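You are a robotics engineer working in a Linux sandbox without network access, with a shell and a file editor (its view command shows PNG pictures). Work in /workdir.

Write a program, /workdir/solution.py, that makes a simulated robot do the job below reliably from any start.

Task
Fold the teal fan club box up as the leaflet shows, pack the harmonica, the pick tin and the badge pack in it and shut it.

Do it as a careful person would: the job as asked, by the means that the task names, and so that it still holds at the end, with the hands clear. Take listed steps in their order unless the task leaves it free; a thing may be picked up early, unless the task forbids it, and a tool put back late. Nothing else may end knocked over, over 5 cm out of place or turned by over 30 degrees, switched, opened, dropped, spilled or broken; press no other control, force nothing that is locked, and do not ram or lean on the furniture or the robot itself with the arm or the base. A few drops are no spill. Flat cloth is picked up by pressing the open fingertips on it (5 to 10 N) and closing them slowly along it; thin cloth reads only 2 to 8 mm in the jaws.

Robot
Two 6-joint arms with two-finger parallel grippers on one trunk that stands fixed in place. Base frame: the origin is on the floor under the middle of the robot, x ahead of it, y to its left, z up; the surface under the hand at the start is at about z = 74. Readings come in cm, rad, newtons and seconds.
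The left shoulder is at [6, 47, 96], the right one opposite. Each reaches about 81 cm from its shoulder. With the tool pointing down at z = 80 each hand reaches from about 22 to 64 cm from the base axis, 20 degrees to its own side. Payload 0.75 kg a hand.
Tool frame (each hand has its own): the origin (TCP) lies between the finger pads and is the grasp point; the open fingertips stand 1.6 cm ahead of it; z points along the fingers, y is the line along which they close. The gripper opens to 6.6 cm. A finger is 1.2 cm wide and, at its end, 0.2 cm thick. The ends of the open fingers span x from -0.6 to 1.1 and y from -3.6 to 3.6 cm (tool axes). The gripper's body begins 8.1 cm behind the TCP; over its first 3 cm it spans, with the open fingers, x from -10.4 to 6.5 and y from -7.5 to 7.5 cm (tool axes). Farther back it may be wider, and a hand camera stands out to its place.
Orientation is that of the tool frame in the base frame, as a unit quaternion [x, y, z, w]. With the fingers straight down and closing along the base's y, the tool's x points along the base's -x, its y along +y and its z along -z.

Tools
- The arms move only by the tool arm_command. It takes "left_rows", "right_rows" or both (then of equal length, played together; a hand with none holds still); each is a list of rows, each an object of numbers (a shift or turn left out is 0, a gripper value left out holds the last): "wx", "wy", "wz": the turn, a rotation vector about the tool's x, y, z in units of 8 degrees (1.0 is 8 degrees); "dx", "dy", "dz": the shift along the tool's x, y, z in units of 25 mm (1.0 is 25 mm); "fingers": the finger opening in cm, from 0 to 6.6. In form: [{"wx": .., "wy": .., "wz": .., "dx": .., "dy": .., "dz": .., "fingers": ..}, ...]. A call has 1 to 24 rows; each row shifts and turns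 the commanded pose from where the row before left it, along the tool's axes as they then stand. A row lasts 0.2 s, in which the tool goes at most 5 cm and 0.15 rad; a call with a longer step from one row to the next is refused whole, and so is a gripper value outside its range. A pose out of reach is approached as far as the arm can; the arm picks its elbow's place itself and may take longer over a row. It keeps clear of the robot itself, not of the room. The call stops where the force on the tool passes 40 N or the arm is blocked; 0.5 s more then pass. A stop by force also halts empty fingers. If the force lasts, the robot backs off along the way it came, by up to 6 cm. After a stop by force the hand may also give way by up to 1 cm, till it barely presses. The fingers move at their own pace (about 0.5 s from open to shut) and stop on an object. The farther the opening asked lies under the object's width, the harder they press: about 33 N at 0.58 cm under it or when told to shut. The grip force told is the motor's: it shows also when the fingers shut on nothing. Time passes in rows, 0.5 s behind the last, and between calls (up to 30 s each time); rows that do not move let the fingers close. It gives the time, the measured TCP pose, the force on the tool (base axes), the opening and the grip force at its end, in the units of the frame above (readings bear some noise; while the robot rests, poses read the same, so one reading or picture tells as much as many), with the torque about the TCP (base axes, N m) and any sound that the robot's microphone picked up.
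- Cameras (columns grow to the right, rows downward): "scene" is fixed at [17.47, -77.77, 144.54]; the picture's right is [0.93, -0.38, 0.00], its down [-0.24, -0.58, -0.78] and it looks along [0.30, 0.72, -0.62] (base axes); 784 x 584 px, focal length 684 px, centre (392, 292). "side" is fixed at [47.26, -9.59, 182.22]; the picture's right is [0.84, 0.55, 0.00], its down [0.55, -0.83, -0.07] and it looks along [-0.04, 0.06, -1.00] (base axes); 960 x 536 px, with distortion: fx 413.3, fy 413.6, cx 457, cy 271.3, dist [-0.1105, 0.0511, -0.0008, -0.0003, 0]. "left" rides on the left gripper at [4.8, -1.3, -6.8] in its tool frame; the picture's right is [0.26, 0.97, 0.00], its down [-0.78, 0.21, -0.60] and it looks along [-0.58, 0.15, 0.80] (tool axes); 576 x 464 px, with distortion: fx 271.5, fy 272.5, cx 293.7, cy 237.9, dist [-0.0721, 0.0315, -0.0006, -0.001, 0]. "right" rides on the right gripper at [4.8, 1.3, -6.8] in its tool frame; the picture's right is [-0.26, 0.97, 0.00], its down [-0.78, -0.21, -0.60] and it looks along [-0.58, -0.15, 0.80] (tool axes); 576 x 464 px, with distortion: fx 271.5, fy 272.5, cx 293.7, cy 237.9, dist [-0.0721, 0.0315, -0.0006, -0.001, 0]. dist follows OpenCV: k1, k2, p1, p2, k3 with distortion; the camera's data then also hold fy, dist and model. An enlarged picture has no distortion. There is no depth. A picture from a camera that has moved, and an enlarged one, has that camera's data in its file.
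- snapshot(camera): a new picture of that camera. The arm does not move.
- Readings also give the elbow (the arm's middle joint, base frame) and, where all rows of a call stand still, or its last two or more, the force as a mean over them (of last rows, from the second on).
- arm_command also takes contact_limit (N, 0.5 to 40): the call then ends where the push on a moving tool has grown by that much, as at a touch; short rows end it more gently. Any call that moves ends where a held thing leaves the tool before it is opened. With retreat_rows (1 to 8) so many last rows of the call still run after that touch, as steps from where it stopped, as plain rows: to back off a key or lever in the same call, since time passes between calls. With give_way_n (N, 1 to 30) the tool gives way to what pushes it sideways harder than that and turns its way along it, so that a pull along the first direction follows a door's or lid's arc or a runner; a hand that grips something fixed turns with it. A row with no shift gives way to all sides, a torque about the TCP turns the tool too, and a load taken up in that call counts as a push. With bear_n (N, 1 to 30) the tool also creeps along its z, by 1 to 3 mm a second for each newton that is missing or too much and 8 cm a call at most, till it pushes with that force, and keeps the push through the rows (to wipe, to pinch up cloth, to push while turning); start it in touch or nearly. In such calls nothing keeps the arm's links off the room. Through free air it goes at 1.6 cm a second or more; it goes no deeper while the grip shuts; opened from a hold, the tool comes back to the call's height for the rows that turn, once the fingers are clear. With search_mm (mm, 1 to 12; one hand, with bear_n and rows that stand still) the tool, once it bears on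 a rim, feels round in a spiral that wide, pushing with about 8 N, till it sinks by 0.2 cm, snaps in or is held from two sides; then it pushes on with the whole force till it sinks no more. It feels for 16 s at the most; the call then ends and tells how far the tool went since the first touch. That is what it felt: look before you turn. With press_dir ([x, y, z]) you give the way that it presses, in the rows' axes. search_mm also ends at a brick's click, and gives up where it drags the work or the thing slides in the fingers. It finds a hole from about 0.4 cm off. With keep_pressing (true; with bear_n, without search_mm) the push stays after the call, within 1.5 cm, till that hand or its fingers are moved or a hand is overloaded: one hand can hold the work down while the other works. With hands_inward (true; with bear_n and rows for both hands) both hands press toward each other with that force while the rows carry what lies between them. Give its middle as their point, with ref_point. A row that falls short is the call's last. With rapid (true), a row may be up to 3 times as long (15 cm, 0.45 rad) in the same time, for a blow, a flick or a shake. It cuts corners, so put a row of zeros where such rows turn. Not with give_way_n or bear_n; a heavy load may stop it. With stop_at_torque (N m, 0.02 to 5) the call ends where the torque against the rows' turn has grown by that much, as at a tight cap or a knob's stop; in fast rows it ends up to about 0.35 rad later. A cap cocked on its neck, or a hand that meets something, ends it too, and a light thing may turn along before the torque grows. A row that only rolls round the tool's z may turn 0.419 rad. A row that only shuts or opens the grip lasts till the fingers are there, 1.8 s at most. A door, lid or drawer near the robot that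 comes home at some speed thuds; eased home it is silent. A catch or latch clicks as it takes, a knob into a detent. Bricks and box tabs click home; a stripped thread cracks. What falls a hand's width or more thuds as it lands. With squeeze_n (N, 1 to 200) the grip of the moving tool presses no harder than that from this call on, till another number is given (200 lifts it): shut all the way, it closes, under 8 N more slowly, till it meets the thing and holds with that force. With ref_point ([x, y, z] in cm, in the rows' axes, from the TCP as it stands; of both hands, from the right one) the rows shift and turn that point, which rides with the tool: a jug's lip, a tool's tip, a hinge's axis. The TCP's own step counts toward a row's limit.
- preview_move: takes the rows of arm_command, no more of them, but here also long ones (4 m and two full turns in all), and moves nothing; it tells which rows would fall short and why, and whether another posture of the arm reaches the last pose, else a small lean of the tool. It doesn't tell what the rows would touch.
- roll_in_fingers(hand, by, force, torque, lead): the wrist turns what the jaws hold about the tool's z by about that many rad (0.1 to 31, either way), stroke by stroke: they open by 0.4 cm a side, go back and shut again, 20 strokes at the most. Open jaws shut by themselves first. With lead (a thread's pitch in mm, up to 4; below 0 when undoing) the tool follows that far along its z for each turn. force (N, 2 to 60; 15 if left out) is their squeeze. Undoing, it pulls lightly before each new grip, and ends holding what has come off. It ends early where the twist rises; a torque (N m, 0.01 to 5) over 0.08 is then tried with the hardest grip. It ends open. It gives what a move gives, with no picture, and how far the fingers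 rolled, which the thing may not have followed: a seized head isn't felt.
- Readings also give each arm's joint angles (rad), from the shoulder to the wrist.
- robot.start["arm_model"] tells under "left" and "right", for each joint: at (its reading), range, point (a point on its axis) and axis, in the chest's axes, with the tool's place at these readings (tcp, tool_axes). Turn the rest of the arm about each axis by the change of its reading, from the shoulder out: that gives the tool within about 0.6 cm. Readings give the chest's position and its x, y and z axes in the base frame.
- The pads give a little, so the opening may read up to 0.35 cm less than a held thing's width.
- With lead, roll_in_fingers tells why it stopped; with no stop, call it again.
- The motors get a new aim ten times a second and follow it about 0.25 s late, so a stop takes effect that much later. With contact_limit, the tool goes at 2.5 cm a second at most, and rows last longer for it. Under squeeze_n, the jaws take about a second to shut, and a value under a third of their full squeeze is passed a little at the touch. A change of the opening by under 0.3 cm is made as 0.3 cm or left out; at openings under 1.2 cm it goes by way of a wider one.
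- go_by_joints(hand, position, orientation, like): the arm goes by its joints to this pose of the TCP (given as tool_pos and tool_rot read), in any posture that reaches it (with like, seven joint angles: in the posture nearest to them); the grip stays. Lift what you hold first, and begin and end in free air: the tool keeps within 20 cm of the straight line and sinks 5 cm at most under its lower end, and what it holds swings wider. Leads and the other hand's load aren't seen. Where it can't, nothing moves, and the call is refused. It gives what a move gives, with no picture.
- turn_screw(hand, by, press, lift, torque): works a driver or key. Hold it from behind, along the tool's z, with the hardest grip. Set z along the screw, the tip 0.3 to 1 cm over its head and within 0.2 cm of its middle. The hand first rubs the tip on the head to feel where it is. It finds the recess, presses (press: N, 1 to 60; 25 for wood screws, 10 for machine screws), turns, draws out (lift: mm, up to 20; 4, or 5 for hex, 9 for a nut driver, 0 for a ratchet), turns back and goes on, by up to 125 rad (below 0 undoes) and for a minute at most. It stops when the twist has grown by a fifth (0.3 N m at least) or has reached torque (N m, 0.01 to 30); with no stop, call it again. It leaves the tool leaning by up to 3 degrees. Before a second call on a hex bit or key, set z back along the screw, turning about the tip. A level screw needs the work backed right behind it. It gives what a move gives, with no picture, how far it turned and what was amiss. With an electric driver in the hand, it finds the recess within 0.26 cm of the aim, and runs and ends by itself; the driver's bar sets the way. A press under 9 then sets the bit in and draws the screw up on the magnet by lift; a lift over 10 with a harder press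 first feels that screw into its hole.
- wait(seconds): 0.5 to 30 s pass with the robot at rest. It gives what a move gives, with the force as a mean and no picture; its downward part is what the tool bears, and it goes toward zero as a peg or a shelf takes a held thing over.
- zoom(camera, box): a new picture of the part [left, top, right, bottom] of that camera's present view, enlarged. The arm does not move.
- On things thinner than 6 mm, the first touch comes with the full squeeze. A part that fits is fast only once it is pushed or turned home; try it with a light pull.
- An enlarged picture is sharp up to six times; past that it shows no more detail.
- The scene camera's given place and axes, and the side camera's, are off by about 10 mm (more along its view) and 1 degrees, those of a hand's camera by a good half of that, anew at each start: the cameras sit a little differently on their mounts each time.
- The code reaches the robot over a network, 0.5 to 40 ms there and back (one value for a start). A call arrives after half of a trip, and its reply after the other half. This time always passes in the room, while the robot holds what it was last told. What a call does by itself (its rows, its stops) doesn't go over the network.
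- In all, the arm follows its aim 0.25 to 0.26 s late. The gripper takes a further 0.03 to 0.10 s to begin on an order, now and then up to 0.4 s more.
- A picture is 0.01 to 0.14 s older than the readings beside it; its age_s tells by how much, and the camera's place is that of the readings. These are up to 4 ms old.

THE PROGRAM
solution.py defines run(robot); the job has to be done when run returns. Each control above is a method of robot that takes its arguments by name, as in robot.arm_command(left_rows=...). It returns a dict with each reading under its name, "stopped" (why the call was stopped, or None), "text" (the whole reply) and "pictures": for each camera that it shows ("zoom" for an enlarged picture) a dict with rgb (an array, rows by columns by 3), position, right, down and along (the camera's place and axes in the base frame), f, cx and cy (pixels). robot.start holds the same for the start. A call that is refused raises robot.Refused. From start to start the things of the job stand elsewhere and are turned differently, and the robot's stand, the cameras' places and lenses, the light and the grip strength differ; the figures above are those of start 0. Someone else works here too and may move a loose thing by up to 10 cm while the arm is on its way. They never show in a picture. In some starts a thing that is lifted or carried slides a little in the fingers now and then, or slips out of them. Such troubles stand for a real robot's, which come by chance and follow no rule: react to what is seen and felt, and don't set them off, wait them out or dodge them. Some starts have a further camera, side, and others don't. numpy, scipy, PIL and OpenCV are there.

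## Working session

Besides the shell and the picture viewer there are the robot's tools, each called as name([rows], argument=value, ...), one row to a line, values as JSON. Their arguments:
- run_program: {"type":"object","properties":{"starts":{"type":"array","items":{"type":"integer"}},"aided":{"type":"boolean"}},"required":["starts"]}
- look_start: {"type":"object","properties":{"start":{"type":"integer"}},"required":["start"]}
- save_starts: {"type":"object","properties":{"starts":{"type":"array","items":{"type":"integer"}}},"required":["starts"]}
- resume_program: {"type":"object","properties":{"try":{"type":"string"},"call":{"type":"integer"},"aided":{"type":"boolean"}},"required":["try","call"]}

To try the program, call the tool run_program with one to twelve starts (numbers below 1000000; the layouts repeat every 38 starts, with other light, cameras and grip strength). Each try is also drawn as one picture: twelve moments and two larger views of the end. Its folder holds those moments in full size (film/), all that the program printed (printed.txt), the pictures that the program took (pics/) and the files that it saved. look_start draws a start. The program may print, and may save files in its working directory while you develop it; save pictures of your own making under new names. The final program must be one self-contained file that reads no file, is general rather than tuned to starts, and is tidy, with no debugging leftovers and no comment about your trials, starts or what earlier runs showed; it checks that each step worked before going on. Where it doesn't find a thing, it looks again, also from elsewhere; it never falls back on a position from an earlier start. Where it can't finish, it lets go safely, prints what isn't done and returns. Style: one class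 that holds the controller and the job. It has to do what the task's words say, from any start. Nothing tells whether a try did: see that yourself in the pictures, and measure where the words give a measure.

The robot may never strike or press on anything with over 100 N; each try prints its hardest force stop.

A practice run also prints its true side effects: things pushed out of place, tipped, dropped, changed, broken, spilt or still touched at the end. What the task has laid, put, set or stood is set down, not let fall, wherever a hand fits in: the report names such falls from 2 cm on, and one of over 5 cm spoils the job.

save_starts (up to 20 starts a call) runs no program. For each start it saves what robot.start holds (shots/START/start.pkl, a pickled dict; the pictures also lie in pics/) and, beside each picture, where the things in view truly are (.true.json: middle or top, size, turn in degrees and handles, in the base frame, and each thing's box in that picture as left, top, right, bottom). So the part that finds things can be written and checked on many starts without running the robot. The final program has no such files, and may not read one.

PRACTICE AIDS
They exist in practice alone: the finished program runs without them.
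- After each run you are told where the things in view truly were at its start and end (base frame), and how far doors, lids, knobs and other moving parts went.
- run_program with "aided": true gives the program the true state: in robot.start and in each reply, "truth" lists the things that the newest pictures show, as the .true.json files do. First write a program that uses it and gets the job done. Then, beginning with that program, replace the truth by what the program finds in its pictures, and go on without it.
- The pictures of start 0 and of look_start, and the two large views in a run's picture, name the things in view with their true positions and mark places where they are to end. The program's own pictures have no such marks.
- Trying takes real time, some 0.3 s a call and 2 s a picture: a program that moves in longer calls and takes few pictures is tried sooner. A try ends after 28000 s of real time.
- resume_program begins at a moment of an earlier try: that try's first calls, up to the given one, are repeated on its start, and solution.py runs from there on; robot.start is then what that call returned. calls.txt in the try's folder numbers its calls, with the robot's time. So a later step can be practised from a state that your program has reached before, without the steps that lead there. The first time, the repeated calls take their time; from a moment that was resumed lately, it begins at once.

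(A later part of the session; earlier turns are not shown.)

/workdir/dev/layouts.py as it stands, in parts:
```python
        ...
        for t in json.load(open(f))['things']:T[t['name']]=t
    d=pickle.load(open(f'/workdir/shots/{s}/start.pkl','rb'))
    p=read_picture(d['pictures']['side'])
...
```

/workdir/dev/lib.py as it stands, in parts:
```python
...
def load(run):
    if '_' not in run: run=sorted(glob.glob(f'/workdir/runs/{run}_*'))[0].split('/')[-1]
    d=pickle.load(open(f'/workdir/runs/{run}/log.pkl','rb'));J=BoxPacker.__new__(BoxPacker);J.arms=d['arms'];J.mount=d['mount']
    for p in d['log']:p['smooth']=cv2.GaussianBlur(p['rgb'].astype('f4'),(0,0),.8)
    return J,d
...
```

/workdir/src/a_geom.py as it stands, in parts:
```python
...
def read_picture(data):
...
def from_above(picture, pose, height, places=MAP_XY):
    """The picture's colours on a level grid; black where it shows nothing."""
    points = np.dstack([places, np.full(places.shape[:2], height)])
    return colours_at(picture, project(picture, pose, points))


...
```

```bash
cd /workdir; for f in dev/build.py dev/harness.py dev/mock.py dev/pr.sh dev/clear.py dev/show.py dev/lib.py; do echo "=== $f"; cat $f; done
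```

```text
=== dev/build.py
import sys,glob,base64,zlib
# build.py exp.py [checkpoint.pkl]  |  build.py final
src=''.join(open(f).read() for f in sorted(glob.glob('/workdir/src/*.py')))
if sys.argv[1]!='final':
    saved=base64.b64encode(zlib.compress(open(sys.argv[2],'rb').read())).decode() if len(sys.argv)>2 else None
    src+=open('/workdir/dev/harness.py').read()+f'SAVED={saved!r}\n'+open(sys.argv[1]).read()
compile(src,'s','exec');open('/workdir/solution.py','w').write(src)
=== dev/harness.py

import pickle, base64, zlib, traceback, time
np.set_printoptions(precision=2, suppress=True, linewidth=220)
SHORT = {'right side':'near','left side':'far','right front ear':'near front ear','left front ear':'far front ear','right back ear':'near back ear','left back ear':'far back ear','front wall':'front','wall top':'top','inner wall':'inner','back wall':'back','lid':'lid','lid flap':'flap','right lid wing':'near wing','left lid wing':'far wing'}
class Proxy:
    def __init__(s, robot, n0=0):
        s.r, s.start, s.Refused, s.n, s.truth, s.fresh = robot, robot.start, robot.Refused, n0, {}, {}
        s.take(robot.start)
    def take(s, r):
        if 'truth' in r:
            s.fresh = {}
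            for o in r['truth']:
                n = o['name'].replace('teal fan club box', '').strip() or 'box'
                s.truth[SHORT.get(n, n)] = s.fresh[SHORT.get(n, n)] = o
    def __getattr__(s, name):
        def f(**k):
            s.n += 1
            r = getattr(s.r, name)(**k); s.take(r)
            if r.get('stopped'): print('   STOPPED call', s.n, r['stopped'])
            for l in r['text'].split('\n'):
                if any(w in l.lower() for w in ('sound', 'click', 'thud', 'hear', 'short', 'crack')): print('   NOTE call', s.n, l[:200])
            return r
        return f
class Dev(BoxPacker):
    def __init__(s, robot, saved=None):
        s.log, s.moves = [], []
        if saved:
            s.__dict__.update(pickle.loads(zlib.decompress(base64.b64decode(saved)))); s.robot = Proxy(robot, s.n0)
            s.__dict__.setdefault('holding', dict.fromkeys(HANDS)); s.__dict__.setdefault('shown', 0)
            if 'slack' not in s.__dict__: s.slack={h:np.zeros(6) for h in HANDS}; s.learnt={h:np.zeros((2,6)) for h in HANDS}
        else:
            BoxPacker.__init__(s, Proxy(robot))
    def checkpoint(s, name):
        s.n0 = s.robot.n
        d = {k: v for k, v in s.__dict__.items() if k not in ('robot', 'log', 'moves')}
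        d['reading'] = {k: v for k, v in s.reading.items() if k not in ('pictures', 'truth')}
        pickle.dump(d, open(f'ck_{name}.pkl', 'wb')); print('== checkpoint', name, 'call', s.n0, 't', s.reading['time'])
    def play(s, rows, **o):
        ok = BoxPacker.play(s, rows, **o)
        for h in rows: s.moves.append((s.robot.n, h, s.aim[h].copy(), s.slack[h].copy(), s.read_joints(h), s.read_pose(h), s.command[h].copy(), s.reading[h+'_ft_force']+s.reading[h+'_ft_torque']))
        return ok
    def snap(s, name):
        p = BoxPacker.snap(s, name); p['call'] = s.robot.n
        s.log.append(dict({k: v for k, v in p.items() if k != 'smooth'}, state=s.state.copy(), cover=s.cover.copy(), truth=dict(s.robot.fresh), reading={k: v for k, v in s.reading.items() if k not in ('pictures', 'truth', 'text')}))
        return p
    def track(s, p, *a, **k):
        n = BoxPacker.track(s, p, *a, **k)
        if s.log and s.log[-1].get('call') == p.get('call'): s.log[-1].update(after=s.state.copy(), n=n)
        return n
    def tr(s, tag=''):
        t = s.robot.fresh; b = t.get('box')
        print('  ', tag, 'call', s.robot.n, 'true', b and (b['centre'], wrap(b['yaw']+180), b['tilt']), {k: round(t[k]['now']) for k in CREASES if k in t and abs(t[k]['now']) >= .5}, 'est', s.state[BOX])
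    def cheat(s):
        for k in CREASES:
            if k in s.robot.fresh: s.state[3+CREASES.index(k)] = s.robot.fresh[k]['now']
    def say(s, hand, tag='', point=(0, 0, TIP)):
        T = s.tool(hand); A = s.forward(hand, s.aim[hand]+s.joint_errors(hand))[0]; I = inverse(s.box())
        print('  ', tag, hand, 'aim', carry(I@A, point), 'is', carry(I@T, point), 'F', np.array(s.reading[hand+'_ft_force'])@s.box()[:3,:3], 'w', s.reading[hand+'_grip_width'], s.reading[hand+'_grasp_force'])
    def peek(s, tag, hand='right', part=(0.25, 0, TIP), cam='scene'):
        s.snap(cam); t = s.robot.fresh; b = t.get('box'); T = s.tool(hand); A = s.forward(hand, s.aim[hand]+s.joint_errors(hand))[0]; I = inverse(s.box())
        print(' ', tag, s.robot.n, b and (*b['centre'], wrap(b['yaw']+180), b['tilt']), {k: round(t[k]['now'],1) for k in CREASES if k in t and abs(t[k]['now']) >= .7}, 'aim', carry(I@A, part), 'is', carry(I@T, part), 'F', (np.array(s.reading[hand+'_ft_force'])@s.box()[:3,:3]).round(0), 'w', s.reading[hand+'_grip_width'], s.reading[hand+'_grasp_force'])
    def dump(s):
        pickle.dump(dict(log=s.log, moves=s.moves, arms=s.arms, mount=s.mount), open('log.pkl', 'wb'))
def run(robot):
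    j = Dev(robot, SAVED)
    try: experiment(j)
    except Exception: print(traceback.format_exc())
    j.dump(); print('\n' * 3000)
def note(s, tag, hand='right'):
    if 'truth' in s.reading or s.robot.truth:
        s.snap(getattr(s, 'notecam', 'scene')); t = s.robot.fresh; b = t.get('box')
    else: t = {}; b = None
    A = s.forward(hand, s.aim[hand]+s.joint_errors(hand))[0]; I = inverse(s.box())
    print(' ', tag, s.robot.n, b and (*b['centre'], wrap(b['yaw']+180), b['tilt']), {k: round(t[k]['now'],1) for k in CREASES if k in t and abs(t[k]['now']) >= 1.5}, 'aim', carry(I@A, (.25,0,TIP)), 'is', s.tip(hand), 'F', (np.array(s.reading[hand+'_ft_force'])@s.box()[:3,:3]).round(0), 'w', s.width(hand), s.squeeze(hand))
Dev.note = note
def est(s): print('   est', s.state[BOX], {k: round(s.fold(k),1) for k in CREASES if abs(s.fold(k)) > 1.5})
Dev.est = est
=== dev/mock.py
# kinematic dry run of solution.py: mock.py START [true box x y yaw]
import sys,pickle,os,io,contextlib,json
import numpy as np
G={};exec(open('/workdir/solution.py').read(),G);globals().update({k:v for k,v in G.items() if not k.startswith('__')})
os.makedirs('/tmp/mock',exist_ok=True);os.chdir('/tmp/mock')
from scipy.spatial import cKDTree
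def cub(x,y,z):
    g=[np.linspace(a,b,int(abs(b-a)/1.)+2) for a,b in(x,y,z)];p=np.stack(np.meshgrid(*g),-1).reshape(-1,3)
    return p[np.any([(p[:,k]==g[k][0])|(p[:,k]==g[k][-1]) for k in range(3)],0)]
BODY=np.vstack([cub((-3,3),(-7.5,7.5),(-8.1,-11)),cub((-10.4,-3),(-2.5,2.5),(-8.1,-13)),cub((3.5,6.5),(-2.6,2.6),(-5.8,-8.3)),cub((3,5),(-1.5,1.5),(-8,-13)),cub((-3,3),(-3,3),(-11,-22))])
def hull(w):
    f=[(0.3+a*(.5+.37*t),sg*(w/2+b*(.2+.44*t)),TIP-t) for t in np.arange(0,8,1.) for a in(-1,0,1) for b in(0,1) for sg in(-1,1)]
    return np.vstack([BODY,f])
CARD=[]
for k,n in enumerate(NAMES):
    g=np.stack(np.meshgrid(np.arange(-14,14,.5),np.arange(-35,20,.5)),-1).reshape(-1,2);g=np.vstack([g[within(PANELS[n][3],g)],EDGE_PLACE[EDGE_PANEL==k,:2]]);CARD.append(np.c_[g,0*g[:,0]])
JOB=[]
_i=G['Dev'].__init__
def init(s,*a): JOB.append(s);_i(s,*a)
G['Dev'].__init__=init
G['Dev'].squeeze=lambda s,h:5
G['Dev'].width=lambda s,h:max(.3,s.reading[h+'_grip_width'])
G['Dev'].note=lambda s,t,h='right':setattr(m,'tag',t)
def _track(s,p,*a,**k):
    for n in CREASES:
        if s.doubt(n)>4: s.expect(n,getattr(s,'mockrest',{}).get(n,s.fold(n)+22*('ear' in n)+4*(n in SIGN)),1)
    return 100
G['Dev'].track=_track
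class Mock:
    Refused=RuntimeError
    def __init__(s,d):
        d['truth']=[dict(name=n,now=60) for n in CREASES]
        s.start=d;s.J=BoxPacker(s);s.q={h:s.J.read_joints(h) for h in HANDS};s.c={h:s.J.read_pose(h) for h in HANDS};s.w={h:6.6 for h in HANDS};s.t=0;s.n=0
        if SAVED:
            v=pickle.loads(zlib.decompress(base64.b64decode(SAVED)));s.c=dict(v['command']);s.q=dict(v['aim']);s.w={h:v['reading'][h+'_grip_width'] for h in HANDS};s.n=v['n0']
    def reply(s):
        s.n+=1;r=dict(s.start,time=s.t,text='',stopped=None);r.pop('truth',0)
        for h in HANDS:
            q=s.q[h]-s.J.softness(h,s.q[h]).mean(0);T=s.J.forward(h,q)[0]
            r.update({h+'_tool_pos':T[:3,3],h+'_tool_rot':Rotation.from_matrix(T[:3,:3]).as_quat(),h+'_joint angles':np.insert(q,2,0),h+'_grip_width':s.w[h]})
        return r
    def arm_command(s,left_rows=None,right_rows=None,**k):
        R=dict(left=left_rows,right=right_rows);n=max(len(r or[]) for r in R.values());assert n<=24;worst=[99,99,99,99,99];C=cKDTree(np.vstack([carry(f,c) for f,c in zip(JOB[0].frames(),CARD)]))
        for i in range(n):
            for h in HANDS:
                if R[h]:
                    r=R[h][i];x=np.r_[[r.get(a,0)*2.5 for a in('dx','dy','dz')],[np.radians(r.get(a,0)*8) for a in('wx','wy','wz')]]
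                    assert np.linalg.norm(x[:3])<=5 and np.linalg.norm(x[3:])<=.15
                    s.c[h]=s.c[h]@twist(x);q=s.J.solve(h,s.c[h],s.q[h]);s.w[h]=r.get('fingers',s.w[h])
                    if q is None:print('MOCK unreachable',s.n+1,h)
                    else:s.q[h]=q
            T={h:s.J.forward(h,s.q[h]-s.J.softness(h,s.q[h]).mean(0)+JOB[0].joint_errors(h))[0] for h in HANDS};P={h:carry(T[h],hull(s.w[h])) for h in HANDS};A=np.vstack(list(P.values()));B=np.vstack([p[:len(BODY)] for p in P.values()])
            worst=np.minimum(worst,[cKDTree(P['left']).query(P['right'],distance_upper_bound=6)[0].min(),np.hypot(np.maximum(A[:,0]-18.5,0),np.maximum(A[:,2]-83,0)).min(),B[:,2].min()-74,C.query(B,distance_upper_bound=6)[0].min(),np.r_[A[A[:,1]>7,2],99].min()-76.9])
        bad=np.where(worst<[2.3,1.2,1.2,1.2,1.2],worst.round(1),9);new=(bad!=getattr(s,'bad',9)).any() and (bad<9).any();s.bad=bad
        if new:print('MOCK call',s.n+1,'after',getattr(s,'tag',''),'hands/stand/table/card/items',worst)
        s.t+=.5+.2*n;return s.reply()
    def go_by_joints(s,hand,position,orientation,like=None):
        s.c[hand]=frame(Rotation.from_quat(orientation).as_matrix(),position);s.q[hand]=s.J.solve(hand,s.c[hand],s.q[hand]);return s.reply()
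    def snapshot(s,camera):
        s.n+=1;p=s.start['pictures'][camera];return dict(text='',stopped=None,pictures={camera:dict(p,rgb=p['rgb']*0)})
    def wait(s,seconds):return s.reply()
m=Mock(pickle.load(open(f'/workdir/shots/{sys.argv[1]}/start.pkl','rb')));buf=io.StringIO()
G['MOCK']=True;G['STIFFNESS']=G['STIFFNESS']*1e6
with contextlib.redirect_stdout(buf):run(m)
o=buf.getvalue();i=o.find('Traceback')
print('\n'.join(l for l in o.split('\n') if l.startswith('MOCK') or 'checkpoint' in l));print(o[i:].strip()[-900:] if i>=0 else 'ok',m.n,round(m.t))
=== dev/pr.sh
#!/bin/bash
# print the newest run's output; $2: regex of fold names to hide
n=$(ls /workdir/runs | tail -1 | cut -c1-3)
for d in /workdir/runs/${n}_*; do echo "#### $d"; grep -v '^$' $d/printed.txt | tail -n ${1:-80} | sed 's/np.float64//g' | sed -E "s/'(${2:-zz})': [-0-9.()]*,? ?//g; s/ front ear/FE/g; s/ back ear/BE/g; s/'//g; s/ +/ /g" | cut -c1-220; done; date
=== dev/clear.py
import sys,pickle,os,base64,zlib,itertools
import numpy as np
from scipy.spatial import cKDTree
G={};exec(''.join(open('/workdir/src/'+f).read() for f in sorted(os.listdir('/workdir/src')) if f.endswith('.py')),G);globals().update({k:v for k,v in G.items() if not k.startswith('__')})
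def cub(x,y,z):
    g=[np.linspace(a,b,int(abs(b-a)/1.)+2) for a,b in(x,y,z)];p=np.stack(np.meshgrid(*g),-1).reshape(-1,3)
    return p[np.any([(p[:,k]==g[k][0])|(p[:,k]==g[k][-1]) for k in range(3)],0)]
BODY=np.vstack([cub((-3,3),(-7.5,7.5),(-8.1,-11)),cub((-10.4,-3),(-2.5,2.5),(-8.1,-13)),cub((3.5,6.5),(-2.6,2.6),(-5.8,-8.3)),cub((3,5),(-1.5,1.5),(-8,-13)),cub((-3,3),(-3,3),(-11,-22))])
def hull(w):
    f=[(0.3+a*(.5+.37*t),sg*(w/2+b*(.2+.44*t)),TIP-t) for t in np.arange(0,8,1.) for a in(-1,0,1) for b in(0,1) for sg in(-1,1)]
    return np.vstack([BODY,f])
CARD=[]
for k,n in enumerate(NAMES):
    g=np.stack(np.meshgrid(np.arange(-14,14,.5),np.arange(-35,20,.5)),-1).reshape(-1,2);g=np.vstack([g[within(PANELS[n][3],g)],EDGE_PLACE[EDGE_PANEL==k,:2]]);CARD.append(np.c_[g,0*g[:,0]])
class R: pass
def job(start=2):
    r=R();r.start=pickle.load(open(f'/workdir/shots/{start}/start.pkl','rb'));return BoxPacker(r)
def setf(J,**k):
    for n,a in k.items(): J.state[3+CREASES.index(n.replace('_',' '))]=a
def card(J): return cKDTree(np.vstack([carry(f,c) for f,c in zip(J.frames(),CARD)]))
def stand(P): return np.hypot(np.maximum(P[:,0]-18.5,0),np.maximum(P[:,2]-83,0)).min()
=== dev/show.py
import sys;sys.path.insert(0,'/workdir/dev')
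from lib import *
# show.py RUN calls... : logged pictures (scene ones cropped round the box), suffix d draws the estimate
J,d=load(sys.argv[1]);ims=[]
for a in sys.argv[2:]:
    p=min(d['log'],key=lambda p:abs(p['call']-int(a.rstrip('d'))))
    im=draw(J,p,p.get('after',p['state'])) if a.endswith('d') else (255*(p['rgb'][...,::-1]/255.)**.7).astype('u1')
    if p['camera'] in('scene','side'):
        c=project(p,J.camera(p,p['state']),carry(J.box(p['state']),[[0,0,4]]))[0];h=100 if p['camera']=='scene' else 70
        im=cv2.warpAffine(im,np.array([[232/h,0,288-232/h*c[0]],[0,232/h,232-232/h*c[1]]]),(576,464),flags=cv2.INTER_CUBIC)
    im=cv2.resize(im,(576,464));cv2.putText(im,f"{p['call']} {p['camera']}",(4,16),0,.6,(0,255,255),1);ims.append(im)
n=2 if len(ims)<5 else 3
while len(ims)%n:ims.append(ims[0]*0)
W=np.vstack([np.hstack(ims[i:i+n]) for i in range(0,len(ims),n)])
cv2.imwrite('/tmp/a.png',W if n==2 else cv2.resize(W,None,fx=.8,fy=.8,interpolation=cv2.INTER_AREA))
=== dev/lib.py
import pickle,json,types,time,sys,glob
exec(''.join(open(f).read() for f in sorted(glob.glob('/workdir/src/*.py'))))
np.set_printoptions(precision=2,suppress=True,linewidth=220)
def load(run):
    if '_' not in run: run=sorted(glob.glob(f'/workdir/runs/{run}_*'))[0].split('/')[-1]
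    d=pickle.load(open(f'/workdir/runs/{run}/log.pkl','rb'));J=BoxPacker.__new__(BoxPacker);J.arms=d['arms'];J.mount=d['mount']
    for p in d['log']:p['smooth']=cv2.GaussianBlur(p['rgb'].astype('f4'),(0,0),.8)
    return J,d
def draw(J,pic,state,col=(0,0,255),im=None):
    if im is None: im=(255*(pic['rgb'][...,::-1]/255.)**.7).astype('u1').copy()
    F=J.frames(state);i,l,px,n=visible_edges(pic,J.camera(pic,state),F)
    for p in px:cv2.circle(im,tuple((p*16).round().astype(int)),14,col,-1,cv2.LINE_AA,4)
    return im
```

```bash
cd /workdir; for f in e7 e13 e17 e14 e15 e18 e19 e20 e21 e22 e23; do echo "=== $f"; cat dev/$f.py; done
```

```text
=== e7
LEFT=[(-8,22,90,(5,-10),-50),(-4,20,87,(25,-20),20),(-8,18,86,(0,-35),-100),(-8,20,88,(15,-15),-170),(-8,16,85,(30,-25),-50)]
def experiment(j):
    j.raise_side('far');j.est()
    j.slide_box(40,-21);j.note('slid');j.est()
    j.raise_side('near');j.est()
    j.checkpoint('sides')
    j.park('right');j.study('left',LEFT)
    j.checkpoint('hold')
    for side in('far','near'):
        j.hold_down('left',(-5.5*SIGN[side],16.5),(10+5*(side=='near'),-27),0);j.note('hold','left')
        for end in('front','back'): j.fold_ear(side,end)
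        j.lift_off('left')
    j.checkpoint('ears')
=== e13
def experiment(j):
    j.park('left')
    j.ratchet('inner', np.array([0.5,14.32]), np.array([0,1.]), 0, 4.78, 30, 0.3);j.est()
    j.checkpoint('inner')
    j.slide_box(39,-20,spin=-90);j.note('slid');j.hop('right',j.place((0,-10,14),(0,10),-90))
    j.hold_down('left',(0,11.2),(12,-30),0,press=18);j.note('hold','left')
    for side in('near','far'): j.set_side(side)
    j.checkpoint('set')
    for side in('near','far'): j.fold_ear(side,'back')
    j.lift_off('left',9);j.park('left')
    j.slide_box(35.5,-20,spin=-90);j.note('slid')
    j.checkpoint('back')
    j.hold_down('right',(0,-4),(0,20),-90,OPEN);j.note('hold')
    for side in('near','far'): j.fold_ear(side,'front')
    j.lift_off('right',4);j.park('left')
    j.checkpoint('ears')
=== e17
def experiment(j):
    for side in('near','far'): j.fold_ear(side,'back')
    j.lift_off('left',9);j.park('left')
    j.slide_box(35.5,-20,spin=-90);j.note('slid')
    j.checkpoint('back')
    j.hold_down('right',(0,-4),(0,20),-90,0);j.note('hold')
    for side in('near','far'): j.fold_ear(side,'front')
    j.lift_off('right',4);j.park('left')
    j.checkpoint('ears')
=== e14
def experiment(j):
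    j.raise_front()
    j.park('left')
    j.slide_box(35,-10,spin=-90,spot=(0,-5),lean=(0,12));j.note('slid')
    j.checkpoint('raised')
    for side in('near','far'): j.straighten(side)
    j.checkpoint('front')
    j.lock_front()
    j.lift_off('right');j.park('left');j.note('done')
    j.checkpoint('locked')
=== e15
def experiment(j):
    j.lock_front()
    j.park('right');j.lift_off('left');j.park('left');j.note('done')
    j.checkpoint('locked')
=== e18
def experiment(j):
    def at(w):
        return j.place((5.8, 8.5, w), (-28, 30), -90)
    j.move("right", [j.place((6, 0, 8), (-28, 30), -90)], fingers=OPEN, rest=1)
    j.look("right")
    j.grip("right", 0, 1)
    j.move("right", [at(7)], 1.5, rest=1)
    j.move("right", [at(6.3)], 1.5, rest=1)
    j.settle("right")
    j.grip("left", 0, 4, squeeze_n=6)
    j.note("squeezed", "left")
    for press in (6, 12, 18):
        j.move("right", [at(5.1)], 0.5, rest=2, press=press, push=(0,-3), may_stop=True)
        j.note(f"press {press}")
    for sq in (15,30):
        j.grip("left", 0, 4, squeeze_n=sq)
        j.note("squeezed", "left")
    for press in (24,30):
        j.move("right", [at(5.1)], 0.5, rest=2, press=press, push=(0,-3), may_stop=True)
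        j.note(f"press {press}")
    j.grip("left", 5)
    j.note("opened", "left")
    j.move("right", [at(7), j.place((6, 0, 8), (-28, 30), -90)], 1.5)
    j.note("off")
    j.checkpoint('pressed')
=== e19
def experiment(j):
    for name, angle in (("front", 89.5), ("top", 80), ("inner", 99.5), ("near", 88.8), ("far", 88.8), ("near front ear", 89.6), ("far front ear", 89.6)):
        j.expect(name, angle, 0.5)
    j.park('right')
    j.move('left',[j.tool('left')@frame(origin=-8*Z)],1.5)
    j.park('left')
    j.synchronise('left');j.synchronise('right');j.loosen_box(.5,1.5)
    j.slide_box(39,-10,spin=-90,spot=(0,-3),lean=(0,12))
    j.note('slid');j.checkpoint('lidflat')
    j.ratchet('flap',np.array([0,-29.8]),np.array([0,-1.]),0,4.15,55)
    j.checkpoint('flap')
    for n in('far','near'):
        out=np.array([SIGN[n],0.])
        j.ratchet(n+' wing',7.82*out+(0,-21.5),out,90,4.05,55)
        j.checkpoint(n+'wing')
        j.crimp(n+' wing',7.82*out+(0,-21.5),out,90,3.1)
    j.checkpoint('wings')
=== e20
def experiment(j):
    j.crimp('far wing',np.array([7.82,-21.5]),np.array([1.,0]),90,3.1)
    j.steer(40.5,-11)
    j.note('steered')
    out=np.array([-1.,0])
    j.ratchet('near wing',7.82*out+(0,-21.5),out,90,4.05,55)
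    j.checkpoint('nearwing')
    j.crimp('near wing',7.82*out+(0,-21.5),out,90,3.1)
    j.steer(35,-10)
    j.note('steered')
    j.checkpoint('wings')
=== e21
def experiment(j):
    out=np.array([-1.,0])
    j.crimp('near wing',7.82*out+(0,-21.5),out,90,3.1)
    j.steer(35,-10)
    j.note('steered')
    j.checkpoint('wings')
    j.raise_back()
    j.checkpoint('back')
=== e22
def experiment(j):
    for n,a in(('back',33),('lid',15),('flap',58)):j.expect(n,a,1)
    j.move('right',[j.place((0,-27,28),(0,25),-90)])
    j.lift_off('left',10)
    j.shut()
    j.checkpoint('shut')
=== e23
def experiment(j):
    def at(w,v=8.5):
        return j.place((5.8, v, w), (-28, 30), -90)
    j.move("right", [at(7)], 1.5, rest=1)
    j.move("right", [at(6.3)], 1.5, rest=1)
    j.settle("right")
    for press in (6, 14, 22):
        j.move("right", [at(5.0)], 0.5, rest=2, press=press, push=(0,-3), may_stop=True)
        j.note(f"press {press}")
    j.robot.wait(seconds=8);j.note('held')
    j.move("right", [at(7), j.place((6, 0, 8), (-28, 30), -90)], 1.5)
    j.note("off")
    j.park('right')
    j.move('left',[j.tool('left')@frame(origin=-8*Z)],1.5)
    j.park('left')
    j.loosen_box(.5,1)
    def at(w):
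        return j.place((0, 8.15, w), (0, 12), -90)
    j.hop('right',at(10),OPEN);j.look('right')
    j.move("right", [at(6.3)], 1.5,0, rest=2)
    j.settle("right")
    for press in (6, 14, 22):
        j.move("right", [at(5.0)], 0.5, rest=2, press=press, may_stop=True)
        j.note(f"press {press}")
    j.robot.wait(seconds=8);j.note('held')
    j.lift_off('right');j.note('off')
    j.robot.wait(seconds=30);j.note('later')
    j.checkpoint('home')
```

```bash
cd /workdir; for r in 057 058; do echo "## $r"; grep -v '^$' runs/${r}_*/printed.txt | sed 's/np.float64//g' | sed -E "s/'(near|far|front|top|inner|near front ear|far front ear|near back ear|far back ear)': [-0-9.()]*,? ?//g; s/'//g; s/ +/ /g" | cut -c1-200 | head -70; done
```

```text
## 057
 leant 624 (38.5, -12.4, 74.2, -2.0, 0) {flap: 62.6, far wing: 67.9} aim [ 7.69 -21.5 1.67] is [ 7.31 -21.51 1.4 ] F [-5. -1. 21.] w 6.55 0.1
 crimp 626 (38.6, -12.4, 74.2, -2.0, 0) {flap: 62.6, far wing: 75.2} aim [ 7.19 -21.5 1.44] is [ 7.16 -21.49 1.23] F [ 0. 1. 20.] w 5.44 0.1
 crimp 628 (38.6, -12.4, 74.2, -2.0, 0) {flap: 62.6, far wing: 90.3} aim [ 6.69 -21.5 1.21] is [ 6.82 -21.52 1. ] F [ 3. 2. 16.] w 4.33 0.1
 crimp 630 (38.6, -12.4, 74.2, -2.0, 0) {flap: 62.6, far wing: 102.0} aim [ 6.28 -21.5 1.02] is [ 6.5 -21.51 0.82] F [ 5. 2. 16.] w 3.4 0.0
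 crimp 632 (38.6, -12.4, 74.2, -2.0, 0) {flap: 62.6, far wing: 113.0} aim [ 5.96 -21.5 0.87] is [ 6.27 -21.52 0.67] F [ 7. 3. 14.] w 2.74 0.1
 crimp 634 (38.6, -12.4, 74.2, -2.0, 0) {flap: 62.6, far wing: 122.8} aim [ 5.74 -21.5 0.76] is [ 6.16 -21.52 0.62] F [ 9. 2. 12.] w 2.41 1.9
 crimp 636 (38.6, -12.4, 74.2, -2.0, 0) {flap: 62.6, far wing: 135.2} aim [ 5.56 -21.5 0.68] is [ 5.99 -21.54 0.5 ] F [ 9. 2. 13.] w 2.04 2.9
 held 638 (38.5, -12.4, 74.2, -2.0, 0) {flap: 62.6, far wing: 137.8} aim [ 5.56 -21.5 0.68] is [ 5.9 -21.55 0.52] F [ 8. 1. 14.] w 1.96 1.9
 crimped 644 (38.0, -12.4, 74.2, -2.0, 0) {flap: 62.5, far wing: 81.4} aim [ 7.59 -21.54 6.95] is [ 7.44 -21.5 6.9 ] F [-1. -2. -4.] w 6.59 0.1
 est [ 38.75 -12.4 -2.14] {flap: (61.7), far wing: (81.5)}
 pinched 656 (37.8, -12.3, 74.1, -2.0, 0) {} aim [-8.19 -0. 2.25] is [-8.27 0.01 2.11] F [2. 1. 4.] w 0.18 26.8
 steered 659 (39.8, -11.1, 74.3, 0.0, 0) {} aim [-6.44 1.13 2.25] is [-6.3 1.11 2.23] F [-3. -6. 2.] w 0.18 27.2
 steered 665 (39.8, -11.1, 74.2, 0.0, 0) {} aim [-8.22 -0.04 8.25] is [-8.03 -0.1 8.27] F [-0. 1. -4.] w 6.59 0.1
 closed 672 (39.7, -11.1, 74.2, 0.0, 0) {flap: 62.5, far wing: 81.4} aim [ -9.54 -21.5 0.06] is [ -9.54 -21.65 -0.04] F [-1. -1. 15.] w 4.7 4.7
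 rolled 676 (39.6, -11.2, 74.2, 0.0, 0) {flap: 62.5, near wing: 4.5, far wing: 81.4} aim [ -9.32 -21.66 1.23] is [ -9.12 -21.76 0.85] F [-3. -0. 6.] w 3.55 0.1
 rest 679 (39.6, -11.2, 74.2, -1.0, 0) {flap: 62.5, near wing: 4.5, far wing: 81.3} aim [-10.52 -21.75 0.17] is [-10.57 -21.75 0.07] F [ 5. 3. -3.] w 5.51 0.3
 lifted 686 (39.7, -11.2, 74.2, 0.0, 0) {flap: 62.5, near wing: 4.5, far wing: 81.3} aim [ -3.71 -21.15 11. ] is [ -3.59 -21.07 10.93] F [-5. -2. -0.] w 6.59 0.2
 closed 692 (39.6, -11.2, 74.2, 0.0, 0) {flap: 62.5, near wing: 4.7, far wing: 81.3} aim [ -9.55 -21.5 0.17] is [ -9.5 -21.56 0.05] F [-1. -2. 13.] w 4.85 7.7
 rolled 696 (39.7, -11.1, 74.2, 0.0, 0) {flap: 62.4, near wing: 21.6, far wing: 81.2} aim [ -8.62 -21.58 2.16] is [ -8.57 -21.93 1.35] F [-6. -2. 3.] w 3.0 0.1
 rest 699 (41.5, -11.3, 74.5, -1.0, 2) {flap: 62.4, near wing: 7.5, far wing: 81.2} aim [-10.48 -21.94 0.17] is [-10.35 -21.88 0.17] F [5. 2. 0.] w 5.33 0.0
 lifted 706 (41.7, -11.2, 74.2, 0.0, 0) {flap: 62.4, near wing: 16.3, far wing: 81.2} aim [ -5.76 -21.54 11. ] is [ -5.82 -21.64 10.97] F [-4. -2. -0.] w 6.59 0.0
 closed 712 (41.5, -11.2, 74.2, 0.0, 0) {flap: 62.4, near wing: 16.4, far wing: 81.2} aim [ -9.55 -21.5 0.17] is [ -9.42 -21.65 0.03] F [ 4. -2. 15.] w 4.66 7.4
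 rolled 716 (41.6, -11.2, 74.2, 0.0, 0) {flap: 62.4, near wing: 66.0, far wing: 81.2} aim [ -8.56 -21.66 2.09] is [ -8.82 -21.66 1.61] F [-9. -1. 13.] w 3.74 7.8
 rest 719 (41.6, -11.2, 74.2, 0.0, 0) {flap: 62.4, near wing: 30.9, far wing: 81.2} aim [-10.25 -21.67 0.17] is [-10.17 -21.69 0.06] F [ 6. 3. -1.] w 4.88 0.4
 closed 721 (41.4, -11.3, 74.2, -2.0, 0) {flap: 62.4, near wing: 33.5, far wing: 81.2} aim [-10.25 -21.67 0.17] is [-10.24 -21.69 0.19] F [-0. -1. 5.] w 3.11 10.5
 rolled 725 (41.4, -11.3, 74.2, -2.0, 0) {flap: 62.4, near wing: 82.7, far wing: 81.2} aim [ -9.64 -21.7 1.51] is [ -9.36 -21.83 1.45] F [-4. -0. 20.] w 2.96 12.9
 rest 728 (41.2, -11.4, 74.2, -2.0, 0) {flap: 62.4, near wing: 40.0, far wing: 81.2} aim [-10.81 -21.84 0.17] is [-10.64 -21.87 0.05] F [6. 1. 0.] w 4.48 0.7
 closed 730 (39.3, -11.2, 74.2, -2.0, 0) {flap: 62.4, near wing: 84.3, far wing: 81.1} aim [-10.81 -21.84 0.17] is [-10.68 -21.83 0.06] F [ 2. 1. -0.] w 0.3 12.2
 rolled 734 (39.2, -11.2, 74.2, -2.0, 0) {flap: 62.4, near wing: 121.3, far wing: 81.1} aim [-10.59 -21.83 0.43] is [-10.56 -21.88 0.14] F [-8. -2. 17.] w 0.3 17.6
 rest 737 (39.5, -11.2, 74.2, -2.0, 0) {flap: 62.3, near wing: 62.8, far wing: 81.1} aim [-12.33 -21.88 0.17] is [-12.1 -21.81 0.04] F [5. 1. 2.] w 3.26 0.1
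 lifted 744 (39.6, -11.2, 74.2, -2.0, 0) {flap: 62.3, near wing: 62.5, far wing: 81.1} aim [ -1.23 -21.54 11. ] is [ -1.28 -21.4 10.92] F [-6. -2. -0.] w 6.59 0.0
== checkpoint nearwing call 744 t 1018.9
 leant 752 (39.6, -11.2, 74.2, -2.0, 0) {flap: 62.3, near wing: 62.5, far wing: 81.1} aim [ -7.69 -21.5 1.67] is [ -7.92 -21.81 1.47] F [-7. -4. 11.] w 6.47 0.1
 crimp 754 (39.5, -11.2, 74.2, -2.0, 0) {flap: 62.3, near wing: 62.6, far wing: 81.1} aim [ -7.19 -21.5 1.44] is [ -7.74 -21.79 1.25] F [-11. -5. 20.] w 5.44 0.0
 crimp 756 (39.7, -11.0, 74.2, -1.0, 0) {flap: 62.3, near wing: 75.3, far wing: 81.1} aim [ -6.69 -21.5 1.2 ] is [ -7.42 -21.74 1.02] F [-11. -4. 18.] w 4.22 0.1
 crimp 758 (39.8, -10.9, 74.2, 0.0, 0) {flap: 62.3, near wing: 80.6, far wing: 81.1} aim [ -6.28 -21.5 1.01] is [ -7.22 -21.7 0.8 ] F [-13. -5. 20.] w 3.29 0.0
 crimp 760 (39.8, -10.9, 74.2, 0.0, 0) {flap: 62.3, near wing: 90.8, far wing: 81.1} aim [ -5.97 -21.5 0.87] is [ -6.92 -21.67 0.66] F [-13. -4. 20.] w 2.63 0.1
 crimp 762 (39.8, -10.9, 74.2, 0.0, 0) {flap: 62.3, near wing: 97.5, far wing: 81.1} aim [ -5.74 -21.5 0.76] is [ -6.7 -21.67 0.55] F [-13. -4. 19.] w 2.15 0.1
 crimp 764 (39.8, -10.9, 74.2, 0.0, 0) {flap: 62.3, near wing: 103.9, far wing: 81.1} aim [ -5.56 -21.5 0.68] is [ -6.47 -21.66 0.46] F [-12. -4. 18.] w 1.66 0.1
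 held 766 (40.0, -10.9, 74.2, 0.0, 0) {flap: 62.3, near wing: 104.0, far wing: 81.0} aim [ -5.56 -21.5 0.68] is [ -6.35 -21.62 0.46] F [-10. -3. 16.] w 1.66 0.0
 crimped 772 (41.0, -10.9, 74.2, -1.0, 0) {flap: 62.2, near wing: 64.0, far wing: 81.0} aim [ -7.99 -21.56 7.08] is [ -7.95 -21.6 7.16] F [-1. -1. -4.] w 6.55 0.1
 est [ 41.72 -10.89 -0.51] {flap: (61.6), near wing: (64.8), far wing: (81.0)}
 pinched 780 (40.8, -10.9, 74.2, 0.0, 0) {near wing: 64.0, } aim [-8.19 -0. 2.25] is [-8.26 -0.05 2.24] F [1. 0. 5.] w 0.18 27.0
 steered 782 (34.2, -10.1, 74.2, -1.0, 0) {near wing: 64.0, } aim [-14.88 0.73 2.25] is [-14.8 0.69 2.24] F [ 4. 6. -2.] w 0.18 27.1
 steered 788 (34.2, -10.1, 74.2, -1.0, 0) {near wing: 64.0, } aim [-8.15 -0.07 8.25] is [-8.18 -0.01 8.18] F [ 0. -0. -5.] w 6.59 0.0
== checkpoint wings call 788 t 1069.3
## 058
 leant 751 (39.8, -11.1, 74.2, -1.0, 0) {flap: 62.3, near wing: 62.5, far wing: 81.1} aim [ -7.69 -21.5 1.67] is [ -7.49 -21.7 1.47] F [-6. -2. 5.] w 6.55 0.0
 crimp 753 (39.8, -11.1, 74.2, -1.0, 0) {flap: 62.3, near wing: 62.5, far wing: 81.1} aim [ -7.19 -21.5 1.44] is [ -7.27 -21.76 1.27] F [-10. -2. 15.] w 5.55 0.1
 crimp 755 (40.0, -11.0, 74.2, 0.0, 0) {flap: 62.3, near wing: 71.8, far wing: 81.1} aim [ -6.69 -21.5 1.2 ] is [ -6.93 -21.81 0.98] F [-11. -3. 17.] w 4.22 0.2
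 crimp 757 (40.5, -10.9, 74.2, 1.0, 0) {flap: 62.3, near wing: 75.1, far wing: 81.1} aim [ -6.28 -21.5 1.01] is [ -6.45 -21.77 0.81] F [-11. -3. 14.] w 3.4 0.1
 crimp 759 (40.7, -10.9, 74.2, 1.0, 0) {flap: 62.3, near wing: 79.5, far wing: 81.1} aim [ -5.97 -21.5 0.87] is [ -6.16 -21.76 0.66] F [-11. -3. 14.] w 2.7 0.0
 crimp 761 (40.7, -10.9, 74.2, 1.0, 0) {flap: 62.3, near wing: 86.9, far wing: 81.1} aim [ -5.74 -21.5 0.76] is [ -5.97 -21.76 0.52] F [-10. -3. 14.] w 2.18 0.1
 crimp 763 (40.8, -10.9, 74.2, 1.0, 0) {flap: 62.3, near wing: 92.0, far wing: 81.1} aim [ -5.56 -21.5 0.68] is [ -5.8 -21.75 0.47] F [-11. -3. 15.] w 1.78 0.1
 held 765 (40.9, -10.8, 74.2, 1.0, 0) {flap: 62.3, near wing: 92.6, far wing: 81.1} aim [ -5.56 -21.5 0.68] is [ -5.59 -21.74 0.47] F [-8. -2. 13.] w 1.74 0.1
 crimped 771 (41.5, -10.9, 74.2, 0.0, 0) {flap: 62.3, near wing: 64.0, far wing: 81.0} aim [ -7.95 -21.61 7.07] is [ -7.89 -21.71 7.09] F [-0. 0. -4.] w 6.55 0.1
 est [ 42.32 -10.83 0.05] {flap: (61.7), near wing: (65.6), far wing: (81.0)}
 pinched 779 (41.3, -10.9, 74.1, 0.0, 0) {near wing: 64.0, far wing: 81.0} aim [-8.19 -0. 2.25] is [-8.31 -0.2 2.05] F [-2. -3. 2.] w 0.18 26.8
 steered 781 (34.3, -10.0, 74.2, -1.0, 0) {near wing: 64.0, far wing: 81.0} aim [-15.46 0.87 2.25] is [-15.31 0.86 2.11] F [ 4. 6. -4.] w 0.18 26.9
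 steered 787 (34.3, -10.0, 74.2, -1.0, 0) {near wing: 64.0, far wing: 81.0} aim [-8.21 -0.19 8.25] is [-8.16 -0.14 8.06] F [ 2. 3. -2.] w 6.59 0.1
== checkpoint wings call 787 t 1068.4
 pinched 801 (34.3, -10.0, 74.1, -1.0, 0) {flap: 61.6, near wing: 64.0, } aim [ -2. -30.78 1.75] is [ -2.04 -30.92 1.63] F [ 1. -2. 2.] w 0.22 14.5
 lifted 803 (34.3, -10.1, 74.1, -1.0, 0) {back: 19.8, lid: 16.1, flap: 60.8, near wing: 64.0, } aim [ -2. -26.34 13.21] is [ -1.94 -26.39 13.09] F [-4. -3. -1.] w 0.22 14.3
 lifted 805 (34.2, -10.2, 74.1, -2.0, 0) {back: 38.9, lid: 33.6, flap: 48.1, near wing: 64.0, } aim [ -2. -16.81 20.71] is [ -2.23 -16.68 20.34] F [-4. -6. -4.] w 0.22 14.5
 lifted 807 (34.2, -10.3, 74.1, -2.0, 0) {back: 72.8, lid: 28.4, flap: 25.2, near wing: 64.0, } aim [-2. -5.97 22.67] is [-2.01 -6.04 22.35] F [ -5. -10. -5.] w 0.22 13.9
 lowered 810 (34.3, -10.3, 74.1, -1.0, 0) {back: 36.4, lid: 23.5, flap: 61.1, near wing: 64.0, } aim [ -2. -20.22 18.7 ] is [ -2.2 -20.09 18.68] F [3. 4. 0.] w 0.22 14.1
 let go 813 (34.3, -10.3, 74.1, -1.0, 0) {back: 32.9, lid: 15.3, flap: 58.1, near wing: 64.0, } aim [ -2. -17.17 23.87] is [ -1.99 -17.23 23.7 ] F [-4. -4. -2.] w 5.0 0.1
 later 815 (34.3, -10.3, 74.1, -1.0, 0) {back: 32.9, lid: 15.3, flap: 58.1, near wing: 64.0, } aim [ -2. -17.17 23.87] is [ -1.96 -17.13 23.75] F [-3. -4. -1.] w 5.0 0.1
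== checkpoint back call 815 t 1121.9
```

View /workdir/start0/pics/000_scene.png

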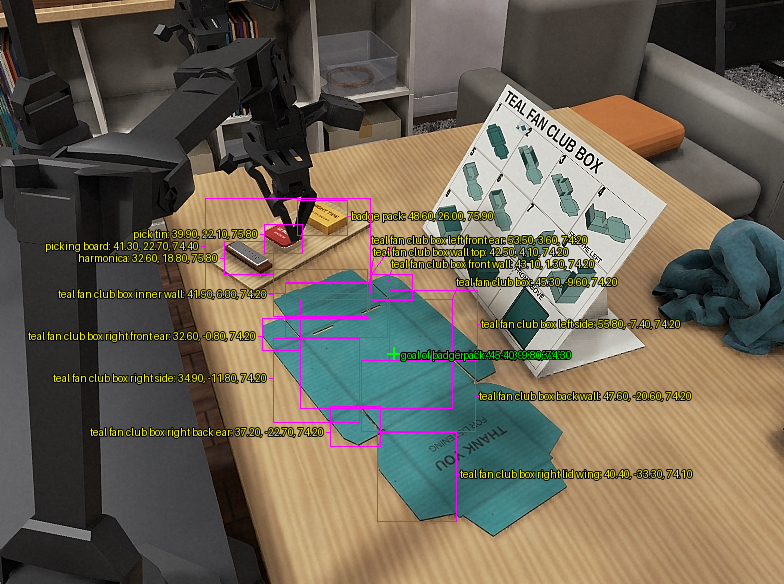

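```bash
cd /workdir; cat > dev/mont_items.py <<'E'
import sys;sys.path.insert(0,'/workdir/dev')
from lib import *
ims=[]
for s in range(20):
    d=pickle.load(open(f'/workdir/shots/{s}/start.pkl','rb'));p=read_picture(d['pictures']['left'])
    g=np.dstack(np.meshgrid(np.linspace(68,22,240),np.linspace(52,-6,300),indexing='ij'))
    im=from_above(p,p['pose'],76.5,g).astype('u1')[...,::-1].copy();cv2.putText(im,str(s),(3,14),0,.5,(255,255,255));ims.append(im)
cv2.imwrite('/tmp/a.png',np.vstack([np.hstack(ims[i:i+5]) for i in range(0,20,5)]))
E
python3 dev/mont_items.py; python3 - <<'E'
import json,glob
for s in range(20):
    T={}
    for f in glob.glob(f'/workdir/shots/{s}/pics/*.true.json'):
        for o in json.load(open(f))['things']: T[o['name']]=o
    if s==0: print([k for k in T if 'teal' not in k]); print(T['harmonica'])
    print(s,*[(k[:5],*[round(v) for v in T[k]['centre'][:2]],round(T[k]['yaw'])) for k in ('teal fan club box','harmonica','pick tin','badge pack','picking board') if k in T])
E
```

```text
['harmonica', 'pick tin', 'badge pack', 'picking board']
{'name': 'harmonica', 'centre': [32.6, 18.8, 75.8], 'size': [10.2, 2.7, 1.9], 'yaw': -66.0, 'tilt': 0, 'foot_top_z': [74.9, 76.8], 'box': [234, 82, 316, 119]}
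0 ('teal ', 45, -10, -168) ('harmo', 33, 19, -66) ('pick ', 40, 22, -66) ('badge', 49, 26, -66) ('picki', 41, 23, -66)
1 ('teal ', 48, -11, -178) ('harmo', 40, 33, -152) ('pick ', 44, 26, -152) ('badge', 48, 18, -152) ('picki', 44, 25, -152)
2 ('teal ', 40, -10, 174) ('harmo', 49, 20, 95) ('pick ', 41, 19, 95) ('badge', 32, 18, 95) ('picki', 40, 19, 95)
3 ('teal ', 46, -25, -156) ('harmo', 39, 10, -75) ('pick ', 46, 12, -75) ('badge', 56, 14, -75) ('picki', 48, 12, -75)
4 ('teal ', 49, -18, -178) ('harmo', 44, 15, -41) ('pick ', 49, 21, -41) ('badge', 56, 28, -41) ('picki', 50, 22, -41)
5 ('teal ', 34, -17, 161) ('harmo', 47, 26, 132) ('pick ', 41, 20, 132) ('badge', 34, 14, 132) ('picki', 40, 20, 132)
6 ('teal ', 43, -16, 153) ('harmo', 56, 34, -175) ('pick ', 56, 26, -175) ('badge', 57, 17, -175)
7 ('teal ', 43, -13, 134) ('harmo', 37, 14, -95) ('pick ', 44, 14, -95) ('badge', 54, 13, -95)
8 ('teal ', 40, -2, -148) ('harmo', 42, 33, -108) ('pick ', 49, 31, -108) ('badge', 58, 28, -108)
9 ('teal ', 42, -7, 179) ('harmo', 47, 24, 39) ('pick ', 42, 30, 39) ('badge', 36, 37, 39)
10 ('teal ', 44, -13, 152) ('harmo', 51, 36, -174) ('pick ', 52, 28, -174) ('badge', 53, 18, -174) ('picki', 52, 26, -174)
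11 ('teal ', 32, -12, -152) ('harmo', 51, 19, 72) ('pick ', 43, 21, 72) ('badge', 34, 24, 72) ('picki', 42, 21, 72)
12 ('teal ', 48, -21, 158) ('harmo', 40, 20, -94) ('pick ', 48, 20, -94) ('badge', 58, 19, -94)
13 ('teal ', 39, -14, 155) ('harmo', 36, 26, -110) ('pick ', 44, 24, -110) ('badge', 53, 20, -110) ('picki', 45, 23, -110)
14 ('teal ', 45, -20, 168) ('harmo', 32, 11, -56) ('pick ', 39, 15, -56) ('badge', 47, 21, -56) ('picki', 40, 16, -56)
15 ('teal ', 44, -10, 149) ('harmo', 41, 22, -98) ('pick ', 49, 21, -98) ('badge', 58, 19, -98)
16 ('teal ', 42, -24, 161) ('harmo', 41, 25, 171) ('pick ', 40, 17, 171) ('badge', 38, 8, 171) ('picki', 40, 15, 171)
17 ('teal ', 43, -3, 164) ('harmo', 30, 40, -119) ('pick ', 37, 36, -119) ('badge', 45, 32, -119) ('picki', 38, 35, -119)
18 ('teal ', 35, -10, -178) ('harmo', 47, 38, 146) ('pick ', 42, 32, 146) ('badge', 37, 24, 146) ('picki', 42, 30, 146)
19 ('teal ', 46, -11, 162) ('harmo', 38, 37, -146) ('pick ', 43, 30, -146) ('badge', 48, 23, -146) ('picki', 44, 29, -146)
```

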